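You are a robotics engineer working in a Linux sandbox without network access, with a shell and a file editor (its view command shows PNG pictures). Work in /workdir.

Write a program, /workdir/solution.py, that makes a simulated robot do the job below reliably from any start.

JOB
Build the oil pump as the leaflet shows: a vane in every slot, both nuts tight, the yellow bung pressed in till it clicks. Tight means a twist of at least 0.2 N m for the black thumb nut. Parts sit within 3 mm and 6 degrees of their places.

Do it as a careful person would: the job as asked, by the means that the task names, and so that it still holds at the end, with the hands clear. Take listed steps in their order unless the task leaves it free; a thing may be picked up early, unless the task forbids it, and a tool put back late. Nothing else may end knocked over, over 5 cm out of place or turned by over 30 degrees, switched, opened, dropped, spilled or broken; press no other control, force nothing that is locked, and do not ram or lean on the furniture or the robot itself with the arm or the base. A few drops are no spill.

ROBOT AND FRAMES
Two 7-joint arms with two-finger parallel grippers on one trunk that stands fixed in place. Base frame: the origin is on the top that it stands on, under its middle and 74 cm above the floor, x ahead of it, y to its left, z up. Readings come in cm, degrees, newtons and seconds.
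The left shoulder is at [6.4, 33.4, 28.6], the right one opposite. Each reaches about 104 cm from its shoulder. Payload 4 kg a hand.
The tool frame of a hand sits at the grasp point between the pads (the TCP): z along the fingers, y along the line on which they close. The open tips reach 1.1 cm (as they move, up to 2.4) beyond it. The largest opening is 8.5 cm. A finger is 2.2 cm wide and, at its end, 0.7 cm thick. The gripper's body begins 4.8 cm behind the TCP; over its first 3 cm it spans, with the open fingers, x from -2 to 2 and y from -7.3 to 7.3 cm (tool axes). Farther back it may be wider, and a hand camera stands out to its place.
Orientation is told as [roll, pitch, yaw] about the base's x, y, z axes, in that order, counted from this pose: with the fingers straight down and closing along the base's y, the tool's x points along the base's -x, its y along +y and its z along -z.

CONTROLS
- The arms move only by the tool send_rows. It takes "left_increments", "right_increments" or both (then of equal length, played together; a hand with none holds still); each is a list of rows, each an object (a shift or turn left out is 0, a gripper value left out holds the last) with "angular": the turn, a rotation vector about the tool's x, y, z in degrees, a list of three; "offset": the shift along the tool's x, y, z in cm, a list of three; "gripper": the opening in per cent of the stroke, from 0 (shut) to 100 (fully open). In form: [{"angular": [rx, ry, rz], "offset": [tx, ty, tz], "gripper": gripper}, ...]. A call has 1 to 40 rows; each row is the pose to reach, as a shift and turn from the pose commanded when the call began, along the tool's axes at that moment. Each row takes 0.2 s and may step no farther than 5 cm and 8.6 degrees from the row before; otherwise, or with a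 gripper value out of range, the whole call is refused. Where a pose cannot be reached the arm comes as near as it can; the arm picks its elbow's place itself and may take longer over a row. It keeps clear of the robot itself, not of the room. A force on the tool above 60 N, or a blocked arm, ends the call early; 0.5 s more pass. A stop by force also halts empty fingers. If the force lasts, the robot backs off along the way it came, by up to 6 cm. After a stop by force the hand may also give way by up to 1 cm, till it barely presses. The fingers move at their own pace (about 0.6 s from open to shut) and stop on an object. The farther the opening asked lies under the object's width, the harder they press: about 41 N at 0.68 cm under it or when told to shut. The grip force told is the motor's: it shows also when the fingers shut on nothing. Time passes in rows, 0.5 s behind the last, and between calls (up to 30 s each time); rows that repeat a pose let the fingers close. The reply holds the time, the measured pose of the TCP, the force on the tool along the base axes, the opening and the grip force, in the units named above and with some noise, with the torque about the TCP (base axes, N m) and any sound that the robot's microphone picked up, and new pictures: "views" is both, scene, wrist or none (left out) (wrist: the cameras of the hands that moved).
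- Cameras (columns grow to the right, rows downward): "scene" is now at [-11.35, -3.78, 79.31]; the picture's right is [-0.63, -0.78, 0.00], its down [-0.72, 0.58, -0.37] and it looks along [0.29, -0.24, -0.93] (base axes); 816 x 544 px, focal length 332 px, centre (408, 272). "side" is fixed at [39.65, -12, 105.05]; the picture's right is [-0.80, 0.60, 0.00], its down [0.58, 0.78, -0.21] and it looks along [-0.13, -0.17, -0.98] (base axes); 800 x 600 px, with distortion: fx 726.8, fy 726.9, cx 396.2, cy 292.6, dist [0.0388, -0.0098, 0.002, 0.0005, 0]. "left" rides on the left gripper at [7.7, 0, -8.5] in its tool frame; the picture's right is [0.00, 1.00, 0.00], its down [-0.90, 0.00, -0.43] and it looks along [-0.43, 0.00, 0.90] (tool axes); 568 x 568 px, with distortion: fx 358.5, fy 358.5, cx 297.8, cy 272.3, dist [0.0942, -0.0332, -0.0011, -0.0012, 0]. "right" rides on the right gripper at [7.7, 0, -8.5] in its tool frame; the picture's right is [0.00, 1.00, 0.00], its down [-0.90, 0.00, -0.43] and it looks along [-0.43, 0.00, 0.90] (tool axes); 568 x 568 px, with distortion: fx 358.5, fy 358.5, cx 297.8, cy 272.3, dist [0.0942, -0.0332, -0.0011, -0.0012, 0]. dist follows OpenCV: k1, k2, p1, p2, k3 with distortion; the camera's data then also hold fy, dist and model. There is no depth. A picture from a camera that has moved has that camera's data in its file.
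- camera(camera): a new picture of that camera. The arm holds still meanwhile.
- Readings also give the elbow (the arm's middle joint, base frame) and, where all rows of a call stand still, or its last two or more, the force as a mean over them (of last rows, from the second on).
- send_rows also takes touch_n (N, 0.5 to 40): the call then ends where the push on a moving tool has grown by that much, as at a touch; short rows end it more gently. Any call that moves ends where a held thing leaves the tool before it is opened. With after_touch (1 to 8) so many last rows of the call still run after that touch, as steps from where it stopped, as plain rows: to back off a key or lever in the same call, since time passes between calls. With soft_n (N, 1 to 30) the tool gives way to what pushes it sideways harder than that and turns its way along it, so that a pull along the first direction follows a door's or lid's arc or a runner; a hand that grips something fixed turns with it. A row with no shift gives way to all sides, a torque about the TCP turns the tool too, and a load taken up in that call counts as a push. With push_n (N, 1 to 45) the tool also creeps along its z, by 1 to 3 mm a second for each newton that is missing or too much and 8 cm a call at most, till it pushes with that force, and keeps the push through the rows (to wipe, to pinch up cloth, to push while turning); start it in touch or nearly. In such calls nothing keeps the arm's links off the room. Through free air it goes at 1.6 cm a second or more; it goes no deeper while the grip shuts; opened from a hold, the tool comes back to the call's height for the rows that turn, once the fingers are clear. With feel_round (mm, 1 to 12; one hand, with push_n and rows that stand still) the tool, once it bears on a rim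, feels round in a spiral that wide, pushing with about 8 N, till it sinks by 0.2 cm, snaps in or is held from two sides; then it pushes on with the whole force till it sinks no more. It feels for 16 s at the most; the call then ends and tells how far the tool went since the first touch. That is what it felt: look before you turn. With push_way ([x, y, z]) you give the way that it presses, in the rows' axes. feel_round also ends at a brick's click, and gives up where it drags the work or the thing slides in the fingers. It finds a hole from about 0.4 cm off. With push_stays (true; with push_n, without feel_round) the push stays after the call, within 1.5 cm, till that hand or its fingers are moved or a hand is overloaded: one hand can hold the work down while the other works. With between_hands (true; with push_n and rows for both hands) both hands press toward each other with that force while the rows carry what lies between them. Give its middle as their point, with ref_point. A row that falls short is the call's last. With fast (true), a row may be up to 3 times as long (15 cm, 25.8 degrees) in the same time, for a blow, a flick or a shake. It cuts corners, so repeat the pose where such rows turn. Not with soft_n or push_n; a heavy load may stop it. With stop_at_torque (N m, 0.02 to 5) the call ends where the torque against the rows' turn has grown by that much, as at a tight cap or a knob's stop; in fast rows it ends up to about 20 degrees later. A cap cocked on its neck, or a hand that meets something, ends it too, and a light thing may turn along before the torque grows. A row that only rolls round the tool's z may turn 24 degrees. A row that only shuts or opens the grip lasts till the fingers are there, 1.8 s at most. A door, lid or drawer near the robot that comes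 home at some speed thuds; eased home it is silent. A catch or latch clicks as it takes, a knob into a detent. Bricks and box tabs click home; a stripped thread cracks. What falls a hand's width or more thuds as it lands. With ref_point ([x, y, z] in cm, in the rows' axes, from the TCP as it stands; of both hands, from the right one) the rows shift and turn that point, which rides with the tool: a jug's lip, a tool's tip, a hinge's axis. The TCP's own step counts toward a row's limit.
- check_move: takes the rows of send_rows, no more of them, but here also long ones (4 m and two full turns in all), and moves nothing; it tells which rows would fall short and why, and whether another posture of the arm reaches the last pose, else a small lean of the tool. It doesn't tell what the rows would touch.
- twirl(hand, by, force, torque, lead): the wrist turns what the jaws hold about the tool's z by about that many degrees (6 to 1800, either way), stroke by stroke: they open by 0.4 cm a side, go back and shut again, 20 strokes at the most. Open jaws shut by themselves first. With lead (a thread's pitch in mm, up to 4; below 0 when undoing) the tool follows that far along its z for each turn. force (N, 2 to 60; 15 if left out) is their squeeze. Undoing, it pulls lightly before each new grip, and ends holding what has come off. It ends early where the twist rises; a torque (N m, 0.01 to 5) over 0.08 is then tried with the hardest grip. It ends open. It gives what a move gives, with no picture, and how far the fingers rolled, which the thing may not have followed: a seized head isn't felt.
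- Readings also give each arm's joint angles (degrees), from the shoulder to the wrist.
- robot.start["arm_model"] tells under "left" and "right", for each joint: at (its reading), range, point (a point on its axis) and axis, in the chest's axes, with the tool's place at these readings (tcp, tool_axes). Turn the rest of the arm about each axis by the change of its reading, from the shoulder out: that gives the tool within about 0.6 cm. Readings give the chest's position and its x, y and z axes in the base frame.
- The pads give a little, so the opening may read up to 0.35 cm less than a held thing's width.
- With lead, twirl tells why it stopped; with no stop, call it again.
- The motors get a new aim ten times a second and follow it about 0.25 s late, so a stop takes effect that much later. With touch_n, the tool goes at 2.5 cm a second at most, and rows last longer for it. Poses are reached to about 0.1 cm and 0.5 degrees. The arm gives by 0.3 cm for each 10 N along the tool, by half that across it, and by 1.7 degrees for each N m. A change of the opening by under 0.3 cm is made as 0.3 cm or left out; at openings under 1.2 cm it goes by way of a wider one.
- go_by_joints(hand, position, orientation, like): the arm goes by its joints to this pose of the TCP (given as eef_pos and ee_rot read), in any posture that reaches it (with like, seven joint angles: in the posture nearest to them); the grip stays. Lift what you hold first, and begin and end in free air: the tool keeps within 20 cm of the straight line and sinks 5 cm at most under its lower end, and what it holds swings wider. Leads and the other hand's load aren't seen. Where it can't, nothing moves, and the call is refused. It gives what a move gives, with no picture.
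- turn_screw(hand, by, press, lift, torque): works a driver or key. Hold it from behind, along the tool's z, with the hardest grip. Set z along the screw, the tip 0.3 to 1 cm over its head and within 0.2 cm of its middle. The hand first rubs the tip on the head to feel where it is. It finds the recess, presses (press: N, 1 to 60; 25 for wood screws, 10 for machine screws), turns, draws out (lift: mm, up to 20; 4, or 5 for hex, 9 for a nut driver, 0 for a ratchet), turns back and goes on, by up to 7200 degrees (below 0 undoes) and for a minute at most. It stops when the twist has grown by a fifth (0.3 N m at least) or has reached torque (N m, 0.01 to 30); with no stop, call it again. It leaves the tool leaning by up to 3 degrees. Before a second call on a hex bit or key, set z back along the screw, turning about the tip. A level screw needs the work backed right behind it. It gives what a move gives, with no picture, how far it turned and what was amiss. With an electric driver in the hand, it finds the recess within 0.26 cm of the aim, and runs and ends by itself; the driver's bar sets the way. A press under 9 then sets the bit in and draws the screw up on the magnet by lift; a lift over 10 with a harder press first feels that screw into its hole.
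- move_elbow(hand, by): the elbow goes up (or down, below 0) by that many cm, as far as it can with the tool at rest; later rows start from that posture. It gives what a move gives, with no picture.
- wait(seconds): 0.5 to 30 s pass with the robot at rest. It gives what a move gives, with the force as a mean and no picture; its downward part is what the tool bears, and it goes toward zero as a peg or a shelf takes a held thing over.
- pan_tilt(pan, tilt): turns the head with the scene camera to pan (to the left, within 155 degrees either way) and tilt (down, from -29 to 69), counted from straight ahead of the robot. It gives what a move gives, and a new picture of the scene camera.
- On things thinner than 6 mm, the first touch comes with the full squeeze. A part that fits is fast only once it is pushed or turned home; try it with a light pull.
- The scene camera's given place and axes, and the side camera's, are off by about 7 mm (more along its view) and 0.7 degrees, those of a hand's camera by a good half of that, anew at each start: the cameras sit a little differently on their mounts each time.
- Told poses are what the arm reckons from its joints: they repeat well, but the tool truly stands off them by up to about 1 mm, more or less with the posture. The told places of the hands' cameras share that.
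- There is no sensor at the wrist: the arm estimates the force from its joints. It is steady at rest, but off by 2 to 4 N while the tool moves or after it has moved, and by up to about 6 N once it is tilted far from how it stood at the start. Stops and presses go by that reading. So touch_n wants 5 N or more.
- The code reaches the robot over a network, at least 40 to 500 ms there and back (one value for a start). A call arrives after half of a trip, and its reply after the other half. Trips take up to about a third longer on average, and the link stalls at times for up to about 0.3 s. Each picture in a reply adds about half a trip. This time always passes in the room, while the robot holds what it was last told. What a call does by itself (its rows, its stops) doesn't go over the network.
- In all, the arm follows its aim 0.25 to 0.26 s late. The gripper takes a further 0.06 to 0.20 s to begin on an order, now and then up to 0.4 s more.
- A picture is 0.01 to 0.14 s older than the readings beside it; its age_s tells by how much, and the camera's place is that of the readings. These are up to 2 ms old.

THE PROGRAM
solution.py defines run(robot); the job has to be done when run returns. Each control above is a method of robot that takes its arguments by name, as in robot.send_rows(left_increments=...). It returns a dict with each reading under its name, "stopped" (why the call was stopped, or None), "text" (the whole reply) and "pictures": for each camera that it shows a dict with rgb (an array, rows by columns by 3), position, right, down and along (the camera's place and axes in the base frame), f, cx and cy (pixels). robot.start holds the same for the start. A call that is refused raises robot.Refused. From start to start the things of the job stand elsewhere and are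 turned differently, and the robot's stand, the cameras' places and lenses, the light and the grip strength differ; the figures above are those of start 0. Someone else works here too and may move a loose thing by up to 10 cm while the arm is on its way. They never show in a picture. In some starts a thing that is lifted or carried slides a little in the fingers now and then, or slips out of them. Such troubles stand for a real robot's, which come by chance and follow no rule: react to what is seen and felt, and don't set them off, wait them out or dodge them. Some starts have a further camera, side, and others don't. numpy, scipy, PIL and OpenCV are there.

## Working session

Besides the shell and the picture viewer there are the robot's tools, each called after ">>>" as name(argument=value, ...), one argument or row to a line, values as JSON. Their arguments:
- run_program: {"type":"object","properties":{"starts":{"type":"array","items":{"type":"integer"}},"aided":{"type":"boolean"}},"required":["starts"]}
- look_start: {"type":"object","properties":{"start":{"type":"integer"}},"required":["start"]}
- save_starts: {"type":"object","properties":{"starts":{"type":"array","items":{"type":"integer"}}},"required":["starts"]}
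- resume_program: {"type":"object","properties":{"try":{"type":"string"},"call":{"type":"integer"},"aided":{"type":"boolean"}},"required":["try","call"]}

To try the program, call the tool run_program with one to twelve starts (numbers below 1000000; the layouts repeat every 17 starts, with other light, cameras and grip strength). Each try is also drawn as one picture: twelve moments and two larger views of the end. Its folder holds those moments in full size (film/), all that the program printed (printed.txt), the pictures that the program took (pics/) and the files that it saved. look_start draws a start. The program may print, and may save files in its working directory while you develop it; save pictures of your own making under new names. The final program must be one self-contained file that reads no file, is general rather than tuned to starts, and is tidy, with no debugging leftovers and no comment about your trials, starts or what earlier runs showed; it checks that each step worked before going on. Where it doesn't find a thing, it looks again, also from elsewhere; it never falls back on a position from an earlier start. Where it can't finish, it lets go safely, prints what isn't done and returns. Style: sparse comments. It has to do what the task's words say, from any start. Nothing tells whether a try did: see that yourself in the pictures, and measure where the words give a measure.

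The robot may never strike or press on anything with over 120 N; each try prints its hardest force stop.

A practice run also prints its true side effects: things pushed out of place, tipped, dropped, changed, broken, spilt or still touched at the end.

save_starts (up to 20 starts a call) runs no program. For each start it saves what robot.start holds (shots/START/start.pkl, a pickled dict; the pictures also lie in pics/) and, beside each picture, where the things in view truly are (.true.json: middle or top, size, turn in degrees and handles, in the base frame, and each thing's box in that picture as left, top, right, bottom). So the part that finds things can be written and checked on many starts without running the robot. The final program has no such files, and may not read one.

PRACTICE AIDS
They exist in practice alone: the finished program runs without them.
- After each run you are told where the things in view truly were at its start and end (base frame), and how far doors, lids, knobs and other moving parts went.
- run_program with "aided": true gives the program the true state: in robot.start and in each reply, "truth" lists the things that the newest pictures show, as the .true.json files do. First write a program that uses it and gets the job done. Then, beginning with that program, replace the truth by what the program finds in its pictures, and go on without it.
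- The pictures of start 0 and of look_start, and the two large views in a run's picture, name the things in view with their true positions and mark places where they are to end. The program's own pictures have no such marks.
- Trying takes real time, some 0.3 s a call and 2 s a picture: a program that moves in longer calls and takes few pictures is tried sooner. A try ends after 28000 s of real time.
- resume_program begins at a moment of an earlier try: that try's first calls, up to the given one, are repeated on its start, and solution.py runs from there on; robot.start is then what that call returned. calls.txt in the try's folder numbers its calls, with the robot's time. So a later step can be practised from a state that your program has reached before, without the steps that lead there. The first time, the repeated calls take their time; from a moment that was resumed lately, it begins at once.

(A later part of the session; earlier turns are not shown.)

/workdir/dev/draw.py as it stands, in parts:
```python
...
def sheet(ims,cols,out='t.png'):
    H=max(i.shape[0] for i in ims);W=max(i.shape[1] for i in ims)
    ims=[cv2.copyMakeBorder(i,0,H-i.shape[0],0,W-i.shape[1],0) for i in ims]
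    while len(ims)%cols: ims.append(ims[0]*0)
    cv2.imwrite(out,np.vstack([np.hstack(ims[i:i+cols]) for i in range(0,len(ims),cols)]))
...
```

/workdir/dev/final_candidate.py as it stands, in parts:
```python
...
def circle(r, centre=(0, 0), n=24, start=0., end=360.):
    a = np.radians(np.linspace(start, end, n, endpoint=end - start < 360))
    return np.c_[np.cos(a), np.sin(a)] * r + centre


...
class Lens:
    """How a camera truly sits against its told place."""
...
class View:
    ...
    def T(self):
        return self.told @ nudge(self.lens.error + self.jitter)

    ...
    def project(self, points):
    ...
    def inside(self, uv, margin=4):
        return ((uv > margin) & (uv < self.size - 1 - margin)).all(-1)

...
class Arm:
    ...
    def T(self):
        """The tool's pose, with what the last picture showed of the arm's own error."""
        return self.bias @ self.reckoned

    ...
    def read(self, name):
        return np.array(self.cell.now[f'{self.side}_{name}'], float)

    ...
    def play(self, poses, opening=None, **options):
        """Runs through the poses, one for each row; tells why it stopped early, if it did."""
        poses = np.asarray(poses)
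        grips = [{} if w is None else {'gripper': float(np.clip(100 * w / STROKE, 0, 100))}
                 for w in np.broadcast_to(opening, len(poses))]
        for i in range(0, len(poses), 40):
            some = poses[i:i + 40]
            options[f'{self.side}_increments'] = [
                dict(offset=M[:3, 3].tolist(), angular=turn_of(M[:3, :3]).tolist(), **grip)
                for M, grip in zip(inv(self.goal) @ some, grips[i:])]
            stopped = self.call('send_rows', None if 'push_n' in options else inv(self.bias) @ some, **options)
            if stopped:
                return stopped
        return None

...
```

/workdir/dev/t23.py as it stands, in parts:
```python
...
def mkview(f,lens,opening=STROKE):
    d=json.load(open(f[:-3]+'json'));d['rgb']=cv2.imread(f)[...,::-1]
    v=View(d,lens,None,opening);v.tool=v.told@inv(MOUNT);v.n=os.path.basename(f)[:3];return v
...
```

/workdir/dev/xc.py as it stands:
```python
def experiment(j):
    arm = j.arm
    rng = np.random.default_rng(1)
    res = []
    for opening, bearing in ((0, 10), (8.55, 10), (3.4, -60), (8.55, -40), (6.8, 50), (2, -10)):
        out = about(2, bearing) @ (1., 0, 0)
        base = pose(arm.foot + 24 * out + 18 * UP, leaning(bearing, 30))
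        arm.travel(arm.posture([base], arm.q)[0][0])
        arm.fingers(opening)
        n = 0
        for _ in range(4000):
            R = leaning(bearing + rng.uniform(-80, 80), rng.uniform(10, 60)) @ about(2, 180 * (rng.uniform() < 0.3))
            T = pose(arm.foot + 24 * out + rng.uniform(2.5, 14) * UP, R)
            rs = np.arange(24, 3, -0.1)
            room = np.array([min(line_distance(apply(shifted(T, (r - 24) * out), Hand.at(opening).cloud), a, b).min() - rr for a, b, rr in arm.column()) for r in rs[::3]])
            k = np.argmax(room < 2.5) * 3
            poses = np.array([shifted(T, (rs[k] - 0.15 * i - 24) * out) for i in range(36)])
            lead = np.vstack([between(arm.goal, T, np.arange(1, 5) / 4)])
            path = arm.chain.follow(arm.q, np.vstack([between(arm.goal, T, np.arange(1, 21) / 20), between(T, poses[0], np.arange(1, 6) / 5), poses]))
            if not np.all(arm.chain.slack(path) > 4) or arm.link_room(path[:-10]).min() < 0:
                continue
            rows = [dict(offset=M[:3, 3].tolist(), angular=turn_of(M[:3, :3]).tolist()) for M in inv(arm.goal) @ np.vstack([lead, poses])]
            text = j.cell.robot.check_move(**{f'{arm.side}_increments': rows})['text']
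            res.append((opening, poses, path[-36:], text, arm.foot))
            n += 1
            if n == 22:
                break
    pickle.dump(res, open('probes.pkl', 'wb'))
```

>>> run_program(
  starts=[218,219,220,221,222],
)

```text
start 218: the program ran to its end; ended at 1309 s after 544 calls; force stops 0; side effects: none; picture: runs/060_start218/film.png
truly, at the start (base frame, cm): port plate middle [20.0, -62.5, 2.2], turned 90.0 degrees; port plate middle [11.0, -62.5, 2.2], turned 90.0 degrees; pump rotor middle [29.3, -56.0, 1.2], turned -79.0 degrees; cam ring middle [24.4, -37.5, 1.2], turned 127.0 degrees; pump vane middle [18.5, -15.2, 1.8], turned -180.0 degrees; pump vane middle [18.5, -11.0, 1.8], turned -180.0 degrees; pump vane middle [18.5, -6.8, 1.8], turned -180.0 degrees; pump vane middle [11.0, -15.2, 1.8], turned -180.0 degrees; pump vane middle [11.0, -11.0, 1.8], turned -180.0 degrees; pump vane middle [11.0, -6.8, 1.8], turned -180.0 degrees; pump cover middle [9.9, -45.6, 0.9], turned 136.0 degrees; black thumb nut middle [35.3, -40.5, 0.8], turned 76.0 degrees; black thumb nut middle [35.3, -26.8, 0.8], turned -150.0 degrees; priming bung middle [15.6, -22.4, 1.0], turned 67.0 degrees
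truly, at the end (base frame, cm): port plate middle [16.5, -36.0, 6.1], turned 90.0 degrees; port plate middle [16.5, -36.0, 3.1], turned 90.0 degrees; pump rotor middle [16.5, -36.0, 4.6], turned 150.0 degrees; cam ring middle [16.5, -36.0, 4.6], turned 90.0 degrees; pump vane middle [17.8, -36.8, 4.6], turned 153.0 degrees; pump vane middle [17.9, -35.2, 4.6], turned -149.0 degrees; pump vane middle [16.5, -34.4, 4.6], turned -90.0 degrees; pump vane middle [15.2, -35.2, 4.6], turned 151.0 degrees; pump vane middle [15.2, -36.8, 4.6], turned -148.0 degrees; pump vane middle [16.5, -37.6, 4.6], turned 90.0 degrees; pump cover middle [16.5, -36.0, 7.2], turned 90.0 degrees; black thumb nut middle [16.5, -40.0, 8.3], turned 2.0 degrees; black thumb nut middle [16.5, -32.0, 8.3], turned 154.0 degrees; priming bung middle [16.5, -36.0, 8.2], turned 12.0 degrees; spares box right side middle [30.9, 33.3, 0.2], turned to 0.0 degrees (shut 90.0, open 0.0); spares box right front ear middle [30.9, 23.2, 0.2], turned to -0.0 degrees (shut 90.0, open 0.0)
truly, parts that move: spares box right side turns from 90 (shut) to 0 (open) degrees: 0 at the start, 0 to 0 on the way, 0 at the end; spares box right front ear turns from 90 (shut) to 0 (open) degrees: -0 at the start, -0 to -0 on the way, -0 at the end; spares box inner wall turns from 90 (shut) to 0 (open) degrees: 0 at the start, 0 to 0 on the way, 0 at the end; spares box wall top turns from 90 (shut) to 0 (open) degrees: -0 at the start, -0 to -0 on the way, -0 at the end

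start 219: the program ran to its end; ended at 1159 s after 505 calls; force stops 0; side effects: none; picture: runs/060_start219/film.png
truly, at the start (base frame, cm): port plate middle [20.0, -72.5, 2.2], turned 90.0 degrees; port plate middle [11.0, -72.5, 2.2], turned 90.0 degrees; pump rotor middle [8.5, -57.4, 1.2], turned -98.0 degrees; cam ring middle [29.2, -61.9, 1.2], turned 98.0 degrees; pump vane middle [18.5, -25.2, 1.8], turned -180.0 degrees; pump vane middle [18.5, -21.0, 1.8], turned -180.0 degrees; pump vane middle [18.5, -16.8, 1.8], turned -180.0 degrees; pump vane middle [11.0, -25.2, 1.8], turned -180.0 degrees; pump vane middle [11.0, -21.0, 1.8], turned -180.0 degrees; pump vane middle [11.0, -16.8, 1.8], turned -180.0 degrees; pump cover middle [33.2, -43.5, 0.9], turned -128.0 degrees; black thumb nut middle [15.2, -30.2, 0.8], turned -113.0 degrees; black thumb nut middle [36.1, -28.6, 0.8], turned -178.0 degrees; priming bung middle [23.2, -10.3, 1.0], turned -74.0 degrees; spares box right front ear middle [30.9, 13.2, 0.2], turned to -0.0 degrees (shut 90.0, open 0.0)
truly, at the end (base frame, cm): port plate middle [16.5, -46.0, 6.1], turned -90.0 degrees; port plate middle [16.5, -46.0, 3.1], turned 90.0 degrees; pump rotor middle [16.5, -46.0, 4.6], turned -32.0 degrees; cam ring middle [16.5, -46.0, 4.6], turned 90.0 degrees; pump vane middle [16.5, -47.5, 4.6], turned 89.0 degrees; pump vane middle [16.6, -44.4, 4.6], turned 87.0 degrees; pump vane middle [17.9, -46.8, 4.6], turned 150.0 degrees; pump vane middle [17.9, -45.2, 4.6], turned -151.0 degrees; pump vane middle [15.2, -45.1, 4.6], turned 151.0 degrees; pump vane middle [15.2, -46.7, 4.6], turned -152.0 degrees; pump cover middle [16.6, -46.0, 7.2], turned 90.0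 degrees; black thumb nut middle [16.5, -50.0, 8.3], turned -7.0 degrees; black thumb nut middle [16.5, -42.0, 8.3], turned -57.0 degrees; priming bung middle [16.6, -46.0, 8.2], turned -160.0 degrees; spares box right back ear middle [30.9, 33.2, 0.2], turned to 0.0 degrees (shut 90.0, open 0.0); spares box right side middle [30.9, 23.3, 0.2], turned to 0.0 degrees (shut 90.0, open 0.0)
truly, parts that move: spares box right front ear turns from 90 (shut) to 0 (open) degrees: -0 at the start, -0 to -0 on the way, -0 at the end; spares box right back ear turns from 90 (shut) to 0 (open) degrees: 0 at the start, 0 to 0 on the way, 0 at the end; spares box right side turns from 90 (shut) to 0 (open) degrees: 0 at the start, 0 to 0 on the way, 0 at the end; spares box inner wall turns from 90 (shut) to 0 (open) degrees: 0 at the start, 0 to 0 on the way, 0 at the end; spares box wall top turns from 90 (shut) to 0 (open) degrees: -0 at the start, -0 to -0 on the way, -0 at the end; spares box left front ear turns from 90 (shut) to 0 (open) degrees: -0 at the start, -0 to -0 on the way, -0 at the end

start 220: the program ran to its end; ended at 1112 s after 408 calls; force stops 0; side effects: none; picture: runs/060_start220/film.png
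truly, at the start (base frame, cm): port plate middle [20.0, -62.5, 2.2], turned 90.0 degrees; port plate middle [11.0, -62.5, 2.2], turned 90.0 degrees; pump rotor middle [25.6, -27.9, 1.2], turned -8.0 degrees; cam ring middle [22.6, -48.0, 1.2], turned -62.0 degrees; pump vane middle [18.5, -15.2, 1.8], turned -180.0 degrees; pump vane middle [18.5, -11.0, 1.8], turned -180.0 degrees; pump vane middle [18.5, -6.8, 1.8], turned -180.0 degrees; pump vane middle [11.0, -15.2, 1.8], turned -180.0 degrees; pump vane middle [11.0, -11.0, 1.8], turned -180.0 degrees; pump vane middle [11.0, -6.8, 1.8], turned -180.0 degrees; pump cover middle [5.3, -16.6, 0.9], turned 98.0 degrees; black thumb nut middle [10.0, -25.6, 0.8], turned 63.0 degrees; black thumb nut middle [24.1, -4.1, 0.8], turned -158.0 degrees; priming bung middle [27.4, -14.1, 1.0], turned -64.0 degrees
truly, at the end (base frame, cm): port plate middle [16.5, -36.0, 3.1], turned 90.0 degrees; port plate middle [11.0, -62.5, 2.2], turned 90.0 degrees; pump rotor middle [16.5, -36.0, 4.6], turned -149.0 degrees; cam ring middle [16.5, -36.0, 4.6], turned -90.0 degrees; pump vane middle [17.9, -36.8, 4.6], turned 150.0 degrees; pump vane middle [17.9, -35.2, 4.6], turned -150.0 degrees; pump vane middle [15.1, -35.2, 4.6], turned 151.0 degrees; pump vane middle [16.5, -37.5, 4.6], turned 89.0 degrees; pump vane middle [6.2, -28.0, 0.3], turned -127.0 degrees; pump vane middle [15.2, -36.8, 4.6], turned -150.0 degrees; pump cover middle [5.3, -16.6, 0.9], turned 98.0 degrees; black thumb nut middle [10.0, -25.6, 0.8], turned 63.0 degrees; black thumb nut middle [24.1, -4.1, 0.8], turned -158.0 degrees; priming bung middle [27.4, -14.1, 1.0], turned -64.0 degrees; spares box right side middle [30.9, 33.3, 0.2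], turned to 0.0 degrees (shut 90.0, open 0.0); spares box right front ear middle [30.9, 23.2, 0.2], turned to -0.0 degrees (shut 90.0, open 0.0)
truly, parts that move: spares box right side turns from 90 (shut) to 0 (open) degrees: 0 at the start, 0 to 0 on the way, 0 at the end; spares box right front ear turns from 90 (shut) to 0 (open) degrees: -0 at the start, -0 to -0 on the way, -0 at the end; spares box inner wall turns from 90 (shut) to 0 (open) degrees: 0 at the start, 0 to 0 on the way, 0 at the end; spares box wall top turns from 90 (shut) to 0 (open) degrees: -0 at the start, -0 to -0 on the way, -0 at the end; spares box lid turns from 90 (shut) to 0 (open) degrees: 0 at the start, 0 to 0 on the way, 0 at the end; spares box right lid wing turns from 90 (shut) to 0 (open) degrees: 0 at the start, 0 to 0 on the way, 0 at the end; spares box left lid wing turns from 90 (shut) to 0 (open) degrees: 0 at the start, 0 to 0 on the way, 0 at the end; spares box lid flap turns from 90 (shut) to 0 (open) degrees: 0 at the start, 0 to 0 on the way, 0 at the end
Not done: vane, plate, cover, nut, nut, bung (no way to grip the vane).

start 221: the program ran to its end; ended at 1425 s after 528 calls; force stops 0; side effects: none; picture: runs/060_start221/film.png
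truly, at the start (base frame, cm): port plate middle [20.0, -62.5, 2.2], turned 90.0 degrees; port plate middle [11.0, -62.5, 2.2], turned 90.0 degrees; pump rotor middle [9.7, -47.2, 1.2], turned -123.0 degrees; cam ring middle [27.0, -44.1, 1.2], turned -123.0 degrees; pump vane middle [18.5, -15.2, 1.8], turned -180.0 degrees; pump vane middle [18.5, -11.0, 1.8], turned -180.0 degrees; pump vane middle [18.5, -6.8, 1.8], turned -180.0 degrees; pump vane middle [11.0, -15.2, 1.8], turned -180.0 degrees; pump vane middle [11.0, -11.0, 1.8], turned -180.0 degrees; pump vane middle [11.0, -6.8, 1.8], turned -180.0 degrees; pump cover middle [27.4, -23.8, 0.9], turned -55.0 degrees; black thumb nut middle [15.6, -23.2, 0.8], turned -143.0 degrees; black thumb nut middle [30.3, -34.8, 0.8], turned -137.0 degrees
truly, at the end (base frame, cm): port plate middle [16.5, -36.0, 3.1], turned 90.0 degrees; port plate middle [16.5, -36.0, 6.1], turned 90.0 degrees; pump rotor middle [16.5, -36.0, 4.6], turned -90.0 degrees; cam ring middle [16.5, -36.0, 4.6], turned 90.0 degrees; pump vane middle [17.9, -36.8, 4.6], turned 150.0 degrees; pump vane middle [17.8, -35.3, 4.6], turned -151.0 degrees; pump vane middle [15.2, -35.2, 4.6], turned 150.0 degrees; pump vane middle [15.2, -36.8, 4.6], turned -150.0 degrees; pump vane middle [16.5, -37.6, 4.6], turned 90.0 degrees; pump vane middle [16.5, -34.6, 4.6], turned 90.0 degrees; pump cover middle [16.5, -36.0, 7.2], turned -90.0 degrees; black thumb nut middle [16.5, -40.0, 8.3], turned 45.0 degrees; black thumb nut middle [16.5, -32.0, 8.3], turned 62.0 degrees; priming bung middle [16.5, -36.0, 8.2], turned -130.0 degrees; spares box right side middle [30.9, 33.3, 0.2], turned to 0.0 degrees (shut 90.0, open 0.0); spares box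 middle [21.0, 33.3, 0.2], turned 0.0 degrees
truly, parts that move: spares box inner wall turns from 90 (shut) to 0 (open) degrees: 0 at the start, 0 to 0 on the way, 0 at the end; spares box wall top turns from 90 (shut) to 0 (open) degrees: -0 at the start, -0 to -0 on the way, -0 at the end; spares box right front ear turns from 90 (shut) to 0 (open) degrees: -0 at the start, -0 to -0 on the way, -0 at the end; spares box right side turns from 90 (shut) to 0 (open) degrees: 0 at the start, 0 to 0 on the way, 0 at the end; spares box left front ear turns from 90 (shut) to 0 (open) degrees: -0 at the start, -0 to -0 on the way, -0 at the end; spares box right back ear turns from 90 (shut) to 0 (open) degrees: 0 at the start, 0 to 0 on the way, 0 at the end; spares box right lid wing turns from 90 (shut) to 0 (open) degrees: 0 at the start, 0 to 0 on the way, 0 at the end; spares box lid flap turns from 90 (shut) to 0 (open) degrees: 0 at the start, 0 to 0 on the way, 0 at the end

start 222: the program ran to its end; ended at 1788 s after 687 calls; force stops 0; side effects: none; picture: runs/060_start222/film.png
truly, at the start (base frame, cm): port plate middle [20.0, -72.5, 2.2], turned 90.0 degrees; port plate middle [11.0, -72.5, 2.2], turned 90.0 degrees; pump rotor middle [31.6, -69.3, 1.2], turned 157.0 degrees; cam ring middle [25.7, -58.5, 1.2], turned -54.0 degrees; pump vane middle [18.5, -25.2, 1.8], turned -180.0 degrees; pump vane middle [18.5, -21.0, 1.8], turned -180.0 degrees; pump vane middle [18.5, -16.8, 1.8], turned -180.0 degrees; pump vane middle [11.0, -25.2, 1.8], turned -180.0 degrees; pump vane middle [11.0, -21.0, 1.8], turned -180.0 degrees; pump vane middle [11.0, -16.8, 1.8], turned -180.0 degrees; pump cover middle [8.6, -45.1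, 0.9], turned -57.0 degrees; black thumb nut middle [22.5, -31.6, 0.8], turned -63.0 degrees; black thumb nut middle [36.7, -51.2, 0.8], turned 13.0 degrees; priming bung middle [35.6, -38.4, 1.0], turned -159.0 degrees; spares box right front ear middle [30.9, 13.2, 0.2], turned to -0.0 degrees (shut 90.0, open 0.0)
truly, at the end (base frame, cm): port plate middle [16.5, -46.0, 6.1], turned -90.0 degrees; port plate middle [16.5, -46.0, 3.1], turned 90.0 degrees; pump rotor middle [16.5, -46.0, 4.6], turned -150.0 degrees; cam ring middle [16.5, -46.0, 4.6], turned -90.0 degrees; pump vane middle [16.5, -47.6, 4.6], turned 90.0 degrees; pump vane middle [16.5, -44.5, 4.6], turned 90.0 degrees; pump vane middle [15.1, -46.8, 4.6], turned 30.0 degrees; pump vane middle [17.8, -45.3, 4.6], turned -150.0 degrees; pump vane middle [17.8, -46.8, 4.6], turned 150.0 degrees; pump vane middle [15.1, -45.3, 4.6], turned 151.0 degrees; pump cover middle [16.5, -46.0, 7.2], turned 90.0 degrees; black thumb nut middle [16.5, -50.0, 8.3], turned -178.0 degrees; black thumb nut middle [16.5, -42.0, 8.3], turned 142.0 degrees; priming bung middle [16.5, -46.0, 8.2], turned 30.0 degrees; spares box right back ear middle [30.9, 33.2, 0.2], turned to 0.0 degrees (shut 90.0, open 0.0); spares box right side middle [30.9, 23.3, 0.2], turned to 0.0 degrees (shut 90.0, open 0.0)
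truly, parts that move: spares box right front ear turns from 90 (shut) to 0 (open) degrees: -0 at the start, -0 to -0 on the way, -0 at the end; spares box right back ear turns from 90 (shut) to 0 (open) degrees: 0 at the start, 0 to 0 on the way, 0 at the end; spares box right side turns from 90 (shut) to 0 (open) degrees: 0 at the start, 0 to 0 on the way, 0 at the end; spares box inner wall turns from 90 (shut) to 0 (open) degrees: 0 at the start, 0 to 0 on the way, 0 at the end; spares box wall top turns from 90 (shut) to 0 (open) degrees: -0 at the start, -0 to -0 on the way, -0 at the end; spares box left front ear turns from 90 (shut) to 0 (open) degrees: -0 at the start, -0 to -0 on the way, -0 at the end
```

```bash
cd /workdir; md5sum solution.py dev/final_candidate.py; ls runs/060_start220 | head -20; cat runs/060_start220/printed.txt | tail -20; ls runs/060_start220/pics | tail -40; tail -60 runs/060_start220/calls.txt | cut -c1-220
```

```text
ea6713e3a2c962e729df85107a63d271  solution.py
ea6713e3a2c962e729df85107a63d271  dev/final_candidate.py
calls.txt
film
film.png
pics
printed.txt
solution.py
Not done: vane, plate, cover, nut, nut, bung (no way to grip the vane).
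356_left.json
356_left.png
358_left.json
358_left.png
360_left.json
360_left.png
363_left.json
363_left.png
365_left.json
365_left.png
367_left.json
367_left.png
371_left.json
371_left.png
378_right.json
378_right.png
384_right.json
384_right.png
391_right.json
391_right.png
397_right.json
397_right.png
404_right.json
404_right.png
411_right.json
411_right.png
417_right.json
417_right.png
424_right.json
424_right.png
430_right.json
430_right.png
437_right.json
437_right.png
443_right.json
443_right.png
450_right.json
450_right.png
456_right.json
456_right.png
334 844.9 s go_by_joints
335 845.1 s camera
336 852.1 s go_by_joints
337 857.0 s go_by_joints
338 859.5 s go_by_joints
339 868.0 s go_by_joints
340 872.7 s go_by_joints
341 872.9 s camera
342 880.4 s go_by_joints
343 885.2 s go_by_joints
344 887.6 s go_by_joints
345 895.8 s go_by_joints
346 900.5 s go_by_joints
347 900.6 s camera
348 908.1 s go_by_joints
349 912.8 s go_by_joints
350 915.1 s go_by_joints
351 923.8 s go_by_joints
352 928.5 s go_by_joints
353 928.6 s camera
354 935.5 s go_by_joints
355 940.2 s go_by_joints
356 942.5 s go_by_joints
357 951.0 s go_by_joints
358 955.6 s go_by_joints
359 955.8 s camera
360 963.1 s go_by_joints
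361 967.8 s go_by_joints
362 969.9 s go_by_joints
363 978.0 s go_by_joints
364 982.6 s go_by_joints
365 982.8 s camera
366 990.1 s go_by_joints
367 994.8 s go_by_joints
368 997.1 s go_by_joints
369 1005.6 s go_by_joints
370 1010.2 s go_by_joints
371 1010.4 s camera
372 1017.8 s go_by_joints
373 1022.5 s go_by_joints
374 1025.0 s go_by_joints
375 1033.2 s go_by_joints
376 1038.0 s go_by_joints
377 1038.2 s camera
378 1045.4 s go_by_joints
379 1050.0 s go_by_joints
380 1052.6 s go_by_joints
381 1061.0 s go_by_joints
382 1065.7 s go_by_joints
383 1065.9 s camera
384 1073.2 s go_by_joints
385 1077.9 s go_by_joints
386 1080.2 s go_by_joints
387 1088.2 s go_by_joints
388 1092.9 s go_by_joints
389 1093.1 s camera
390 1100.1 s go_by_joints
391 1104.8 s go_by_joints
392 1107.2 s go_by_joints
393 1112.4 s go_by_joints
```

```bash
cd /workdir; cat dev/t25.py | head -60; ls runs/060_start220/film | head -30
```

```text
# crops of the pump from a clean run's pictures, within a time window
exec(open('/workdir/dev/t23.py').read().split("if __name__=='__main__':\n    j,lens")[0])
ims=[]
for arg in sys.argv[1:]:
    run,t0,t1,count=arg.split(':');k=int(run.split('start')[1])%17
    x,y,side=(16.5,-36,'right') if k in (0,8,14,16) else (16.5,-46,'right') if k in (1,4,5,7,12,15) else (18.5,51,'left')
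    fs=sorted(glob.glob(f'/workdir/runs/{run}/pics/*.png'));fs=[f for f in fs if '/000_' not in f]
    calls=[l.split() for l in open(f'/workdir/runs/{run}/calls.txt') if 'camera' in l];p=np.array([x,y,6.]);got=[]
    for f,c in zip(fs,calls):
        if float(t0)<float(c[1])<float(t1):
            v=mkview(f,Lens());d=np.linalg.norm(p-v.T[:3,3])
            if v.inside(v.project(p),40) and d<30:
                uv=v.project(p);h=5.5*v.focal[0]/d;s=100/h;M=np.array([[s,0,100-s*uv[0]],[0,s,100-s*uv[1]]])
                got.append(cv2.warpAffine(v.rgb[...,::-1],M,(200,200),flags=cv2.INTER_CUBIC));cv2.putText(got[-1],f'{run[-3:]} #{c[0]} {float(c[1]):.0f}s',(3,14),0,.45,(0,0,255),1)
    ims+=got[-int(count):]
sheet(ims,6,'/workdir/t.png')
00_0s.png
01_54s.png
02_83s.png
03_137s.png
04_196s.png
05_242s.png
06_343s.png
07_428s.png
08_617s.png
09_852s.png
10_951s.png
11_1112s.png
```

View /workdir/runs/060_start220/film.png

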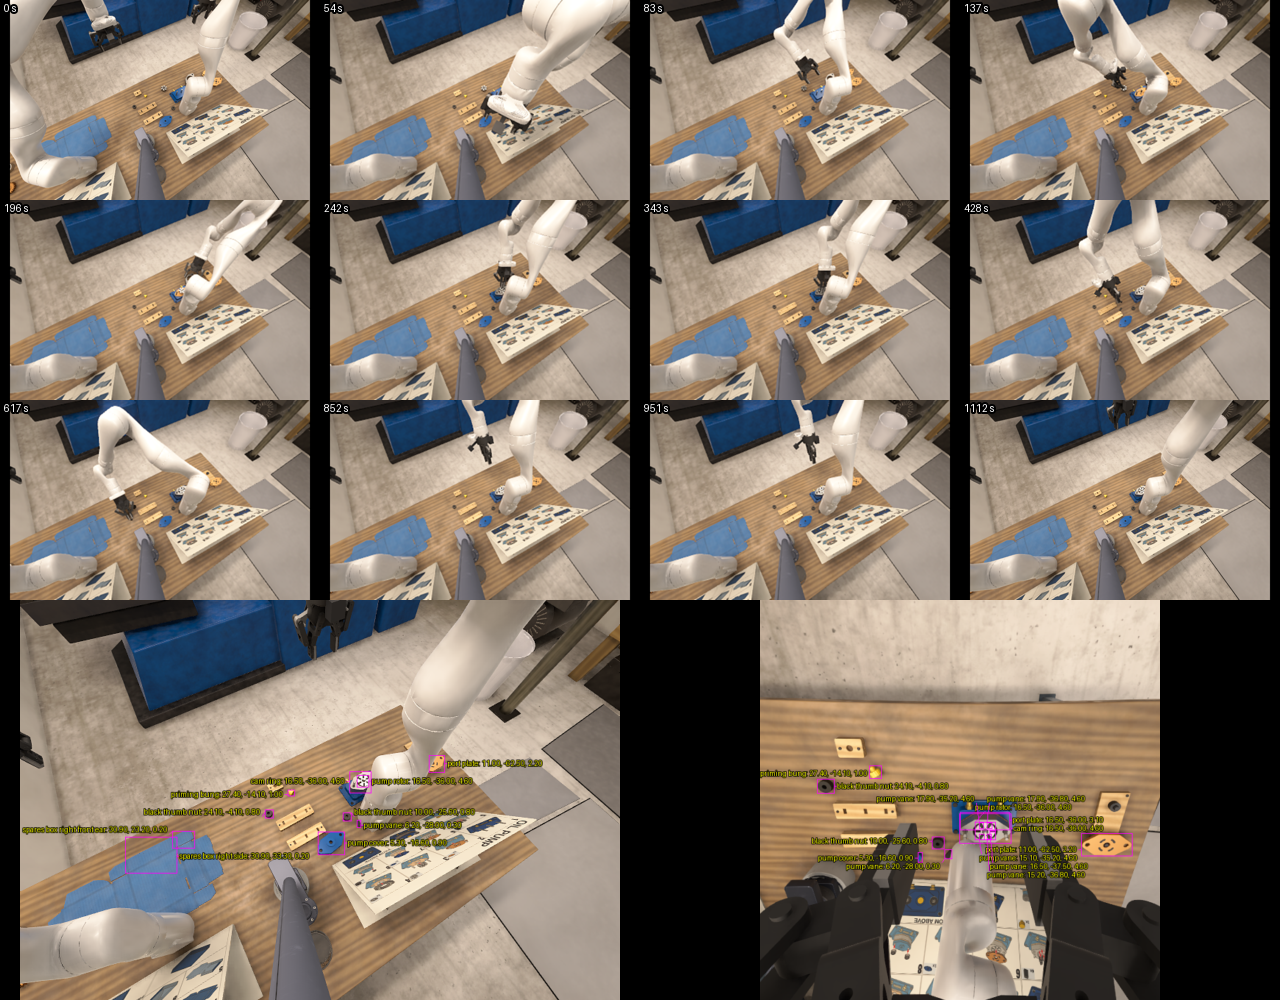

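```bash
cd /workdir; sed -n 1,335p runs/060_start220/calls.txt | awk '{printf "%s:%s:%s  ", $1,$2,$4} NR%8==0{print ""}' | sed 's/go_by_joints/gbj/g; s/send_rows/rows/g; s/check_move/chk/g'; ls runs/060_start220/pics/*.png | xargs -n1 basename | tr '\n' ' '
```

```text
1:1.1:rows  2:2.0:rows  3:9.4:gbj  4:10.3:rows  5:17.7:gbj  6:17.9:camera  7:20.1:gbj  8:20.3:camera  
9:22.7:gbj  10:22.8:camera  11:25.1:gbj  12:25.4:camera  13:28.2:gbj  14:28.4:camera  15:30.6:gbj  16:30.7:camera  
17:32.5:gbj  18:34.0:gbj  19:35.6:gbj  20:35.8:camera  21:54.1:gbj  22:58.0:gbj  23:62.0:gbj  24:62.1:camera  
25:66.6:gbj  26:66.8:camera  27:68.4:gbj  28:75.2:gbj  29:76.6:gbj  30:76.8:camera  31:78.1:gbj  32:83.0:gbj  
33:84.0:gbj  34:84.2:camera  35:89.9:gbj  36:90.1:camera  37:91.6:rows  38:92.5:rows  39:95.2:rows  40:97.0:rows  
41:98.7:rows  42:101.7:gbj  43:103.0:gbj  44:104.1:rows  45:104.3:camera  46:106.1:rows  47:112.6:rows  48:113.7:rows  
49:116.2:rows  50:117.1:rows  51:117.2:camera  52:120.9:gbj  53:137.2:gbj  54:138.3:gbj  55:138.5:camera  56:140.1:rows  
57:141.0:rows  58:143.7:rows  59:145.5:rows  60:147.2:rows  61:148.9:gbj  62:154.1:gbj  63:158.8:gbj  64:163.8:gbj  
65:168.5:gbj  66:169.9:gbj  67:171.7:rows  68:171.9:camera  69:173.8:rows  70:174.7:rows  71:175.6:rows  72:180.8:rows  
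73:182.3:rows  74:184.9:rows  75:186.2:rows  76:186.4:camera  77:188.1:rows  78:190.6:gbj  79:190.9:camera  80:192.0:rows  
81:192.9:rows  82:195.6:rows  83:197.4:rows  84:199.2:rows  85:200.5:gbj  86:202.5:gbj  87:203.8:gbj  88:204.9:rows  
89:205.1:camera  90:206.5:rows  91:213.4:rows  92:214.5:rows  93:217.0:rows  94:217.9:rows  95:218.1:camera  96:225.9:gbj  
97:227.5:gbj  98:227.7:camera  99:229.3:rows  100:230.1:rows  101:232.8:rows  102:234.2:rows  103:235.8:rows  104:240.0:gbj  
105:242.1:rows  106:242.3:camera  107:243.3:rows  108:246.0:rows  109:247.1:rows  110:249.2:rows  111:250.5:rows  112:250.7:camera  
113:252.1:rows  114:253.8:gbj  115:254.0:camera  116:257.1:gbj  117:257.3:camera  118:262.1:gbj  119:262.3:camera  120:263.9:rows  
121:264.8:rows  122:267.5:rows  123:268.6:rows  124:270.2:rows  125:271.5:gbj  126:276.8:gbj  127:281.5:gbj  128:286.5:gbj  
129:291.2:gbj  130:292.5:gbj  131:294.6:rows  132:294.8:camera  133:295.8:rows  134:298.6:rows  135:299.8:rows  136:302.1:rows  
137:303.4:rows  138:303.6:camera  139:306.8:rows  140:323.3:gbj  141:323.5:camera  142:325.0:rows  143:325.9:rows  144:328.6:rows  
145:329.9:rows  146:331.7:rows  147:336.5:gbj  148:338.6:rows  149:338.8:camera  150:339.8:rows  151:342.5:rows  152:343.6:rows  
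153:345.7:rows  154:347.0:rows  155:347.2:camera  156:350.8:rows  157:355.1:gbj  158:355.3:camera  159:356.8:rows  160:357.7:rows  
161:360.4:rows  162:361.7:rows  163:363.4:rows  164:365.3:gbj  165:368.9:gbj  166:370.6:rows  167:373.4:gbj  168:373.6:camera  
169:377.6:gbj  170:377.8:camera  171:381.3:gbj  172:381.4:camera  173:388.0:rows  174:389.9:gbj  175:390.1:camera  176:391.4:gbj  
177:400.0:gbj  178:400.2:camera  179:402.6:gbj  180:402.8:camera  181:412.9:gbj  182:413.1:camera  183:414.8:rows  184:415.7:rows  
185:418.4:rows  186:419.6:rows  187:421.3:rows  188:423.0:gbj  189:428.2:gbj  190:433.0:gbj  191:435.2:gbj  192:436.9:rows  
193:438.4:gbj  194:438.5:camera  195:441.3:gbj  196:441.5:camera  197:445.7:gbj  198:445.9:camera  199:455.5:rows  200:462.9:gbj  
201:463.0:camera  202:465.6:gbj  203:465.7:camera  204:466.8:gbj  205:467.0:camera  206:486.6:gbj  207:488.0:gbj  208:488.2:camera  
209:489.8:rows  210:490.7:rows  211:493.4:rows  212:494.6:rows  213:496.4:rows  214:498.0:gbj  215:503.1:gbj  216:507.8:gbj  
217:512.5:gbj  218:517.2:gbj  219:518.5:gbj  220:520.6:rows  221:520.8:camera  222:521.9:rows  223:525.1:rows  224:526.7:rows  
225:528.9:rows  226:530.2:rows  227:530.4:camera  228:535.5:rows  229:537.0:gbj  230:553.8:gbj  231:555.2:gbj  232:555.4:camera  
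233:556.9:rows  234:557.8:rows  235:560.5:rows  236:561.8:rows  237:563.5:rows  238:568.3:gbj  239:569.4:gbj  240:569.6:camera  
241:571.6:rows  242:574.1:rows  243:575.4:rows  244:577.2:rows  245:583.7:rows  246:593.3:gbj  247:593.5:camera  248:594.5:rows  
249:595.4:rows  250:598.1:rows  251:599.4:rows  252:601.1:rows  253:606.7:gbj  254:612.1:gbj  255:612.3:camera  256:614.3:rows  
257:616.8:rows  258:617.9:rows  259:619.8:rows  260:621.2:rows  261:622.6:gbj  262:638.7:gbj  263:639.9:gbj  264:640.1:camera  
265:642.0:rows  266:642.9:rows  267:645.6:rows  268:646.9:rows  269:648.6:rows  270:649.8:gbj  271:659.7:gbj  272:668.6:gbj  
273:670.0:gbj  274:672.1:rows  275:672.3:camera  276:673.4:rows  277:676.1:rows  278:677.2:rows  279:679.3:rows  280:680.6:rows  
281:680.8:camera  282:681.8:rows  283:683.2:gbj  284:683.4:camera  285:685.2:gbj  286:688.8:gbj  287:689.0:camera  288:691.8:gbj  
289:694.8:gbj  290:695.9:gbj  291:696.1:camera  292:703.5:gbj  293:708.2:gbj  294:709.1:rows  295:711.9:gbj  296:714.7:gbj  
297:714.9:camera  298:716.8:gbj  299:717.0:camera  300:719.3:gbj  301:719.5:camera  302:721.9:gbj  303:722.1:camera  304:725.1:gbj  
305:725.2:camera  306:727.3:gbj  307:727.5:camera  308:729.2:gbj  309:730.8:gbj  310:732.4:gbj  311:732.6:camera  312:743.1:gbj  
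313:745.6:gbj  314:747.9:gbj  315:756.8:gbj  316:761.5:gbj  317:761.7:camera  318:769.0:gbj  319:773.8:gbj  320:776.1:gbj  
321:784.6:gbj  322:789.2:gbj  323:789.4:camera  324:796.9:gbj  325:801.5:gbj  326:803.8:gbj  327:812.3:gbj  328:816.9:gbj  
329:817.1:camera  330:824.5:gbj  331:829.1:gbj  332:831.5:gbj  333:840.1:gbj  334:844.9:gbj  335:845.1:camera  000_left.png 000_right.png 000_scene.png 000_side.png 008_right.png 010_right.png 012_right.png 015_right.png 018_right.png 020_right.png 025_right.png 031_right.png 033_right.png 039_right.png 044_right.png 047_right.png 058_right.png 065_right.png 071_right.png 090_right.png 100_right.png 103_right.png 114_right.png 122_right.png 125_right.png 134_right.png 141_right.png 144_right.png 147_right.png 149_right.png 167_right.png 174_right.png 178_right.png 186_right.png 193_right.png 196_right.png 209_right.png 211_right.png 214_right.png 217_right.png 220_right.png 223_right.png 225_right.png 241_right.png 243_right.png 245_right.png 249_right.png 251_right.png 253_right.png 257_right.png 274_right.png 280_right.png 286_right.png 294_right.png 302_right.png 311_right.png 321_right.png 333_right.png 339_right.png 342_right.png 346_right.png 350_right.png 356_left.png 358_left.png 360_left.png 363_left.png 365_left.png 367_left.png 371_left.png 378_right.png 384_right.png 391_right.png 397_right.png 404_right.png 411_right.png 417_right.png 424_right.png 430_right.png 437_right.png 443_right.png 450_right.png 456_right.png 
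```

```bash
cd /workdir; cat > dev/t30.py <<'EOF'
exec(open('/workdir/dev/t23.py').read().split("if __name__=='__main__':\n    j,lens")[0])
run='060_start220';p=np.array([6.2,-28.0,0.3]);ims=[]
fs=sorted(glob.glob(f'/workdir/runs/{run}/pics/*.png'));fs=[f for f in fs if '/000_' not in f]
calls=[l.split() for l in open(f'/workdir/runs/{run}/calls.txt') if 'camera' in l]
for f,c in zip(fs,calls):
    if 250<float(c[1])<800:
        v=mkview(f,Lens());d=np.linalg.norm(p-v.T[:3,3]);uv=v.project(p)
        if v.inside(uv,10) and d<50:
            h=6*v.focal[0]/d;s=100/h;M=np.array([[s,0,100-s*uv[0]],[0,s,100-s*uv[1]]])
            im=cv2.warpAffine(v.rgb[...,::-1],M,(200,200),flags=cv2.INTER_CUBIC)
            cv2.circle(im,(100,100),26,(0,255,0),1)
            cv2.putText(im,f'#{c[0]} {float(c[1]):.0f}s',(3,14),0,.45,(0,0,255),1);ims.append(im)
print(len(ims));sheet(ims,6,'/workdir/t.png')
EOF
python3 dev/t30.py
```

```text
30
```

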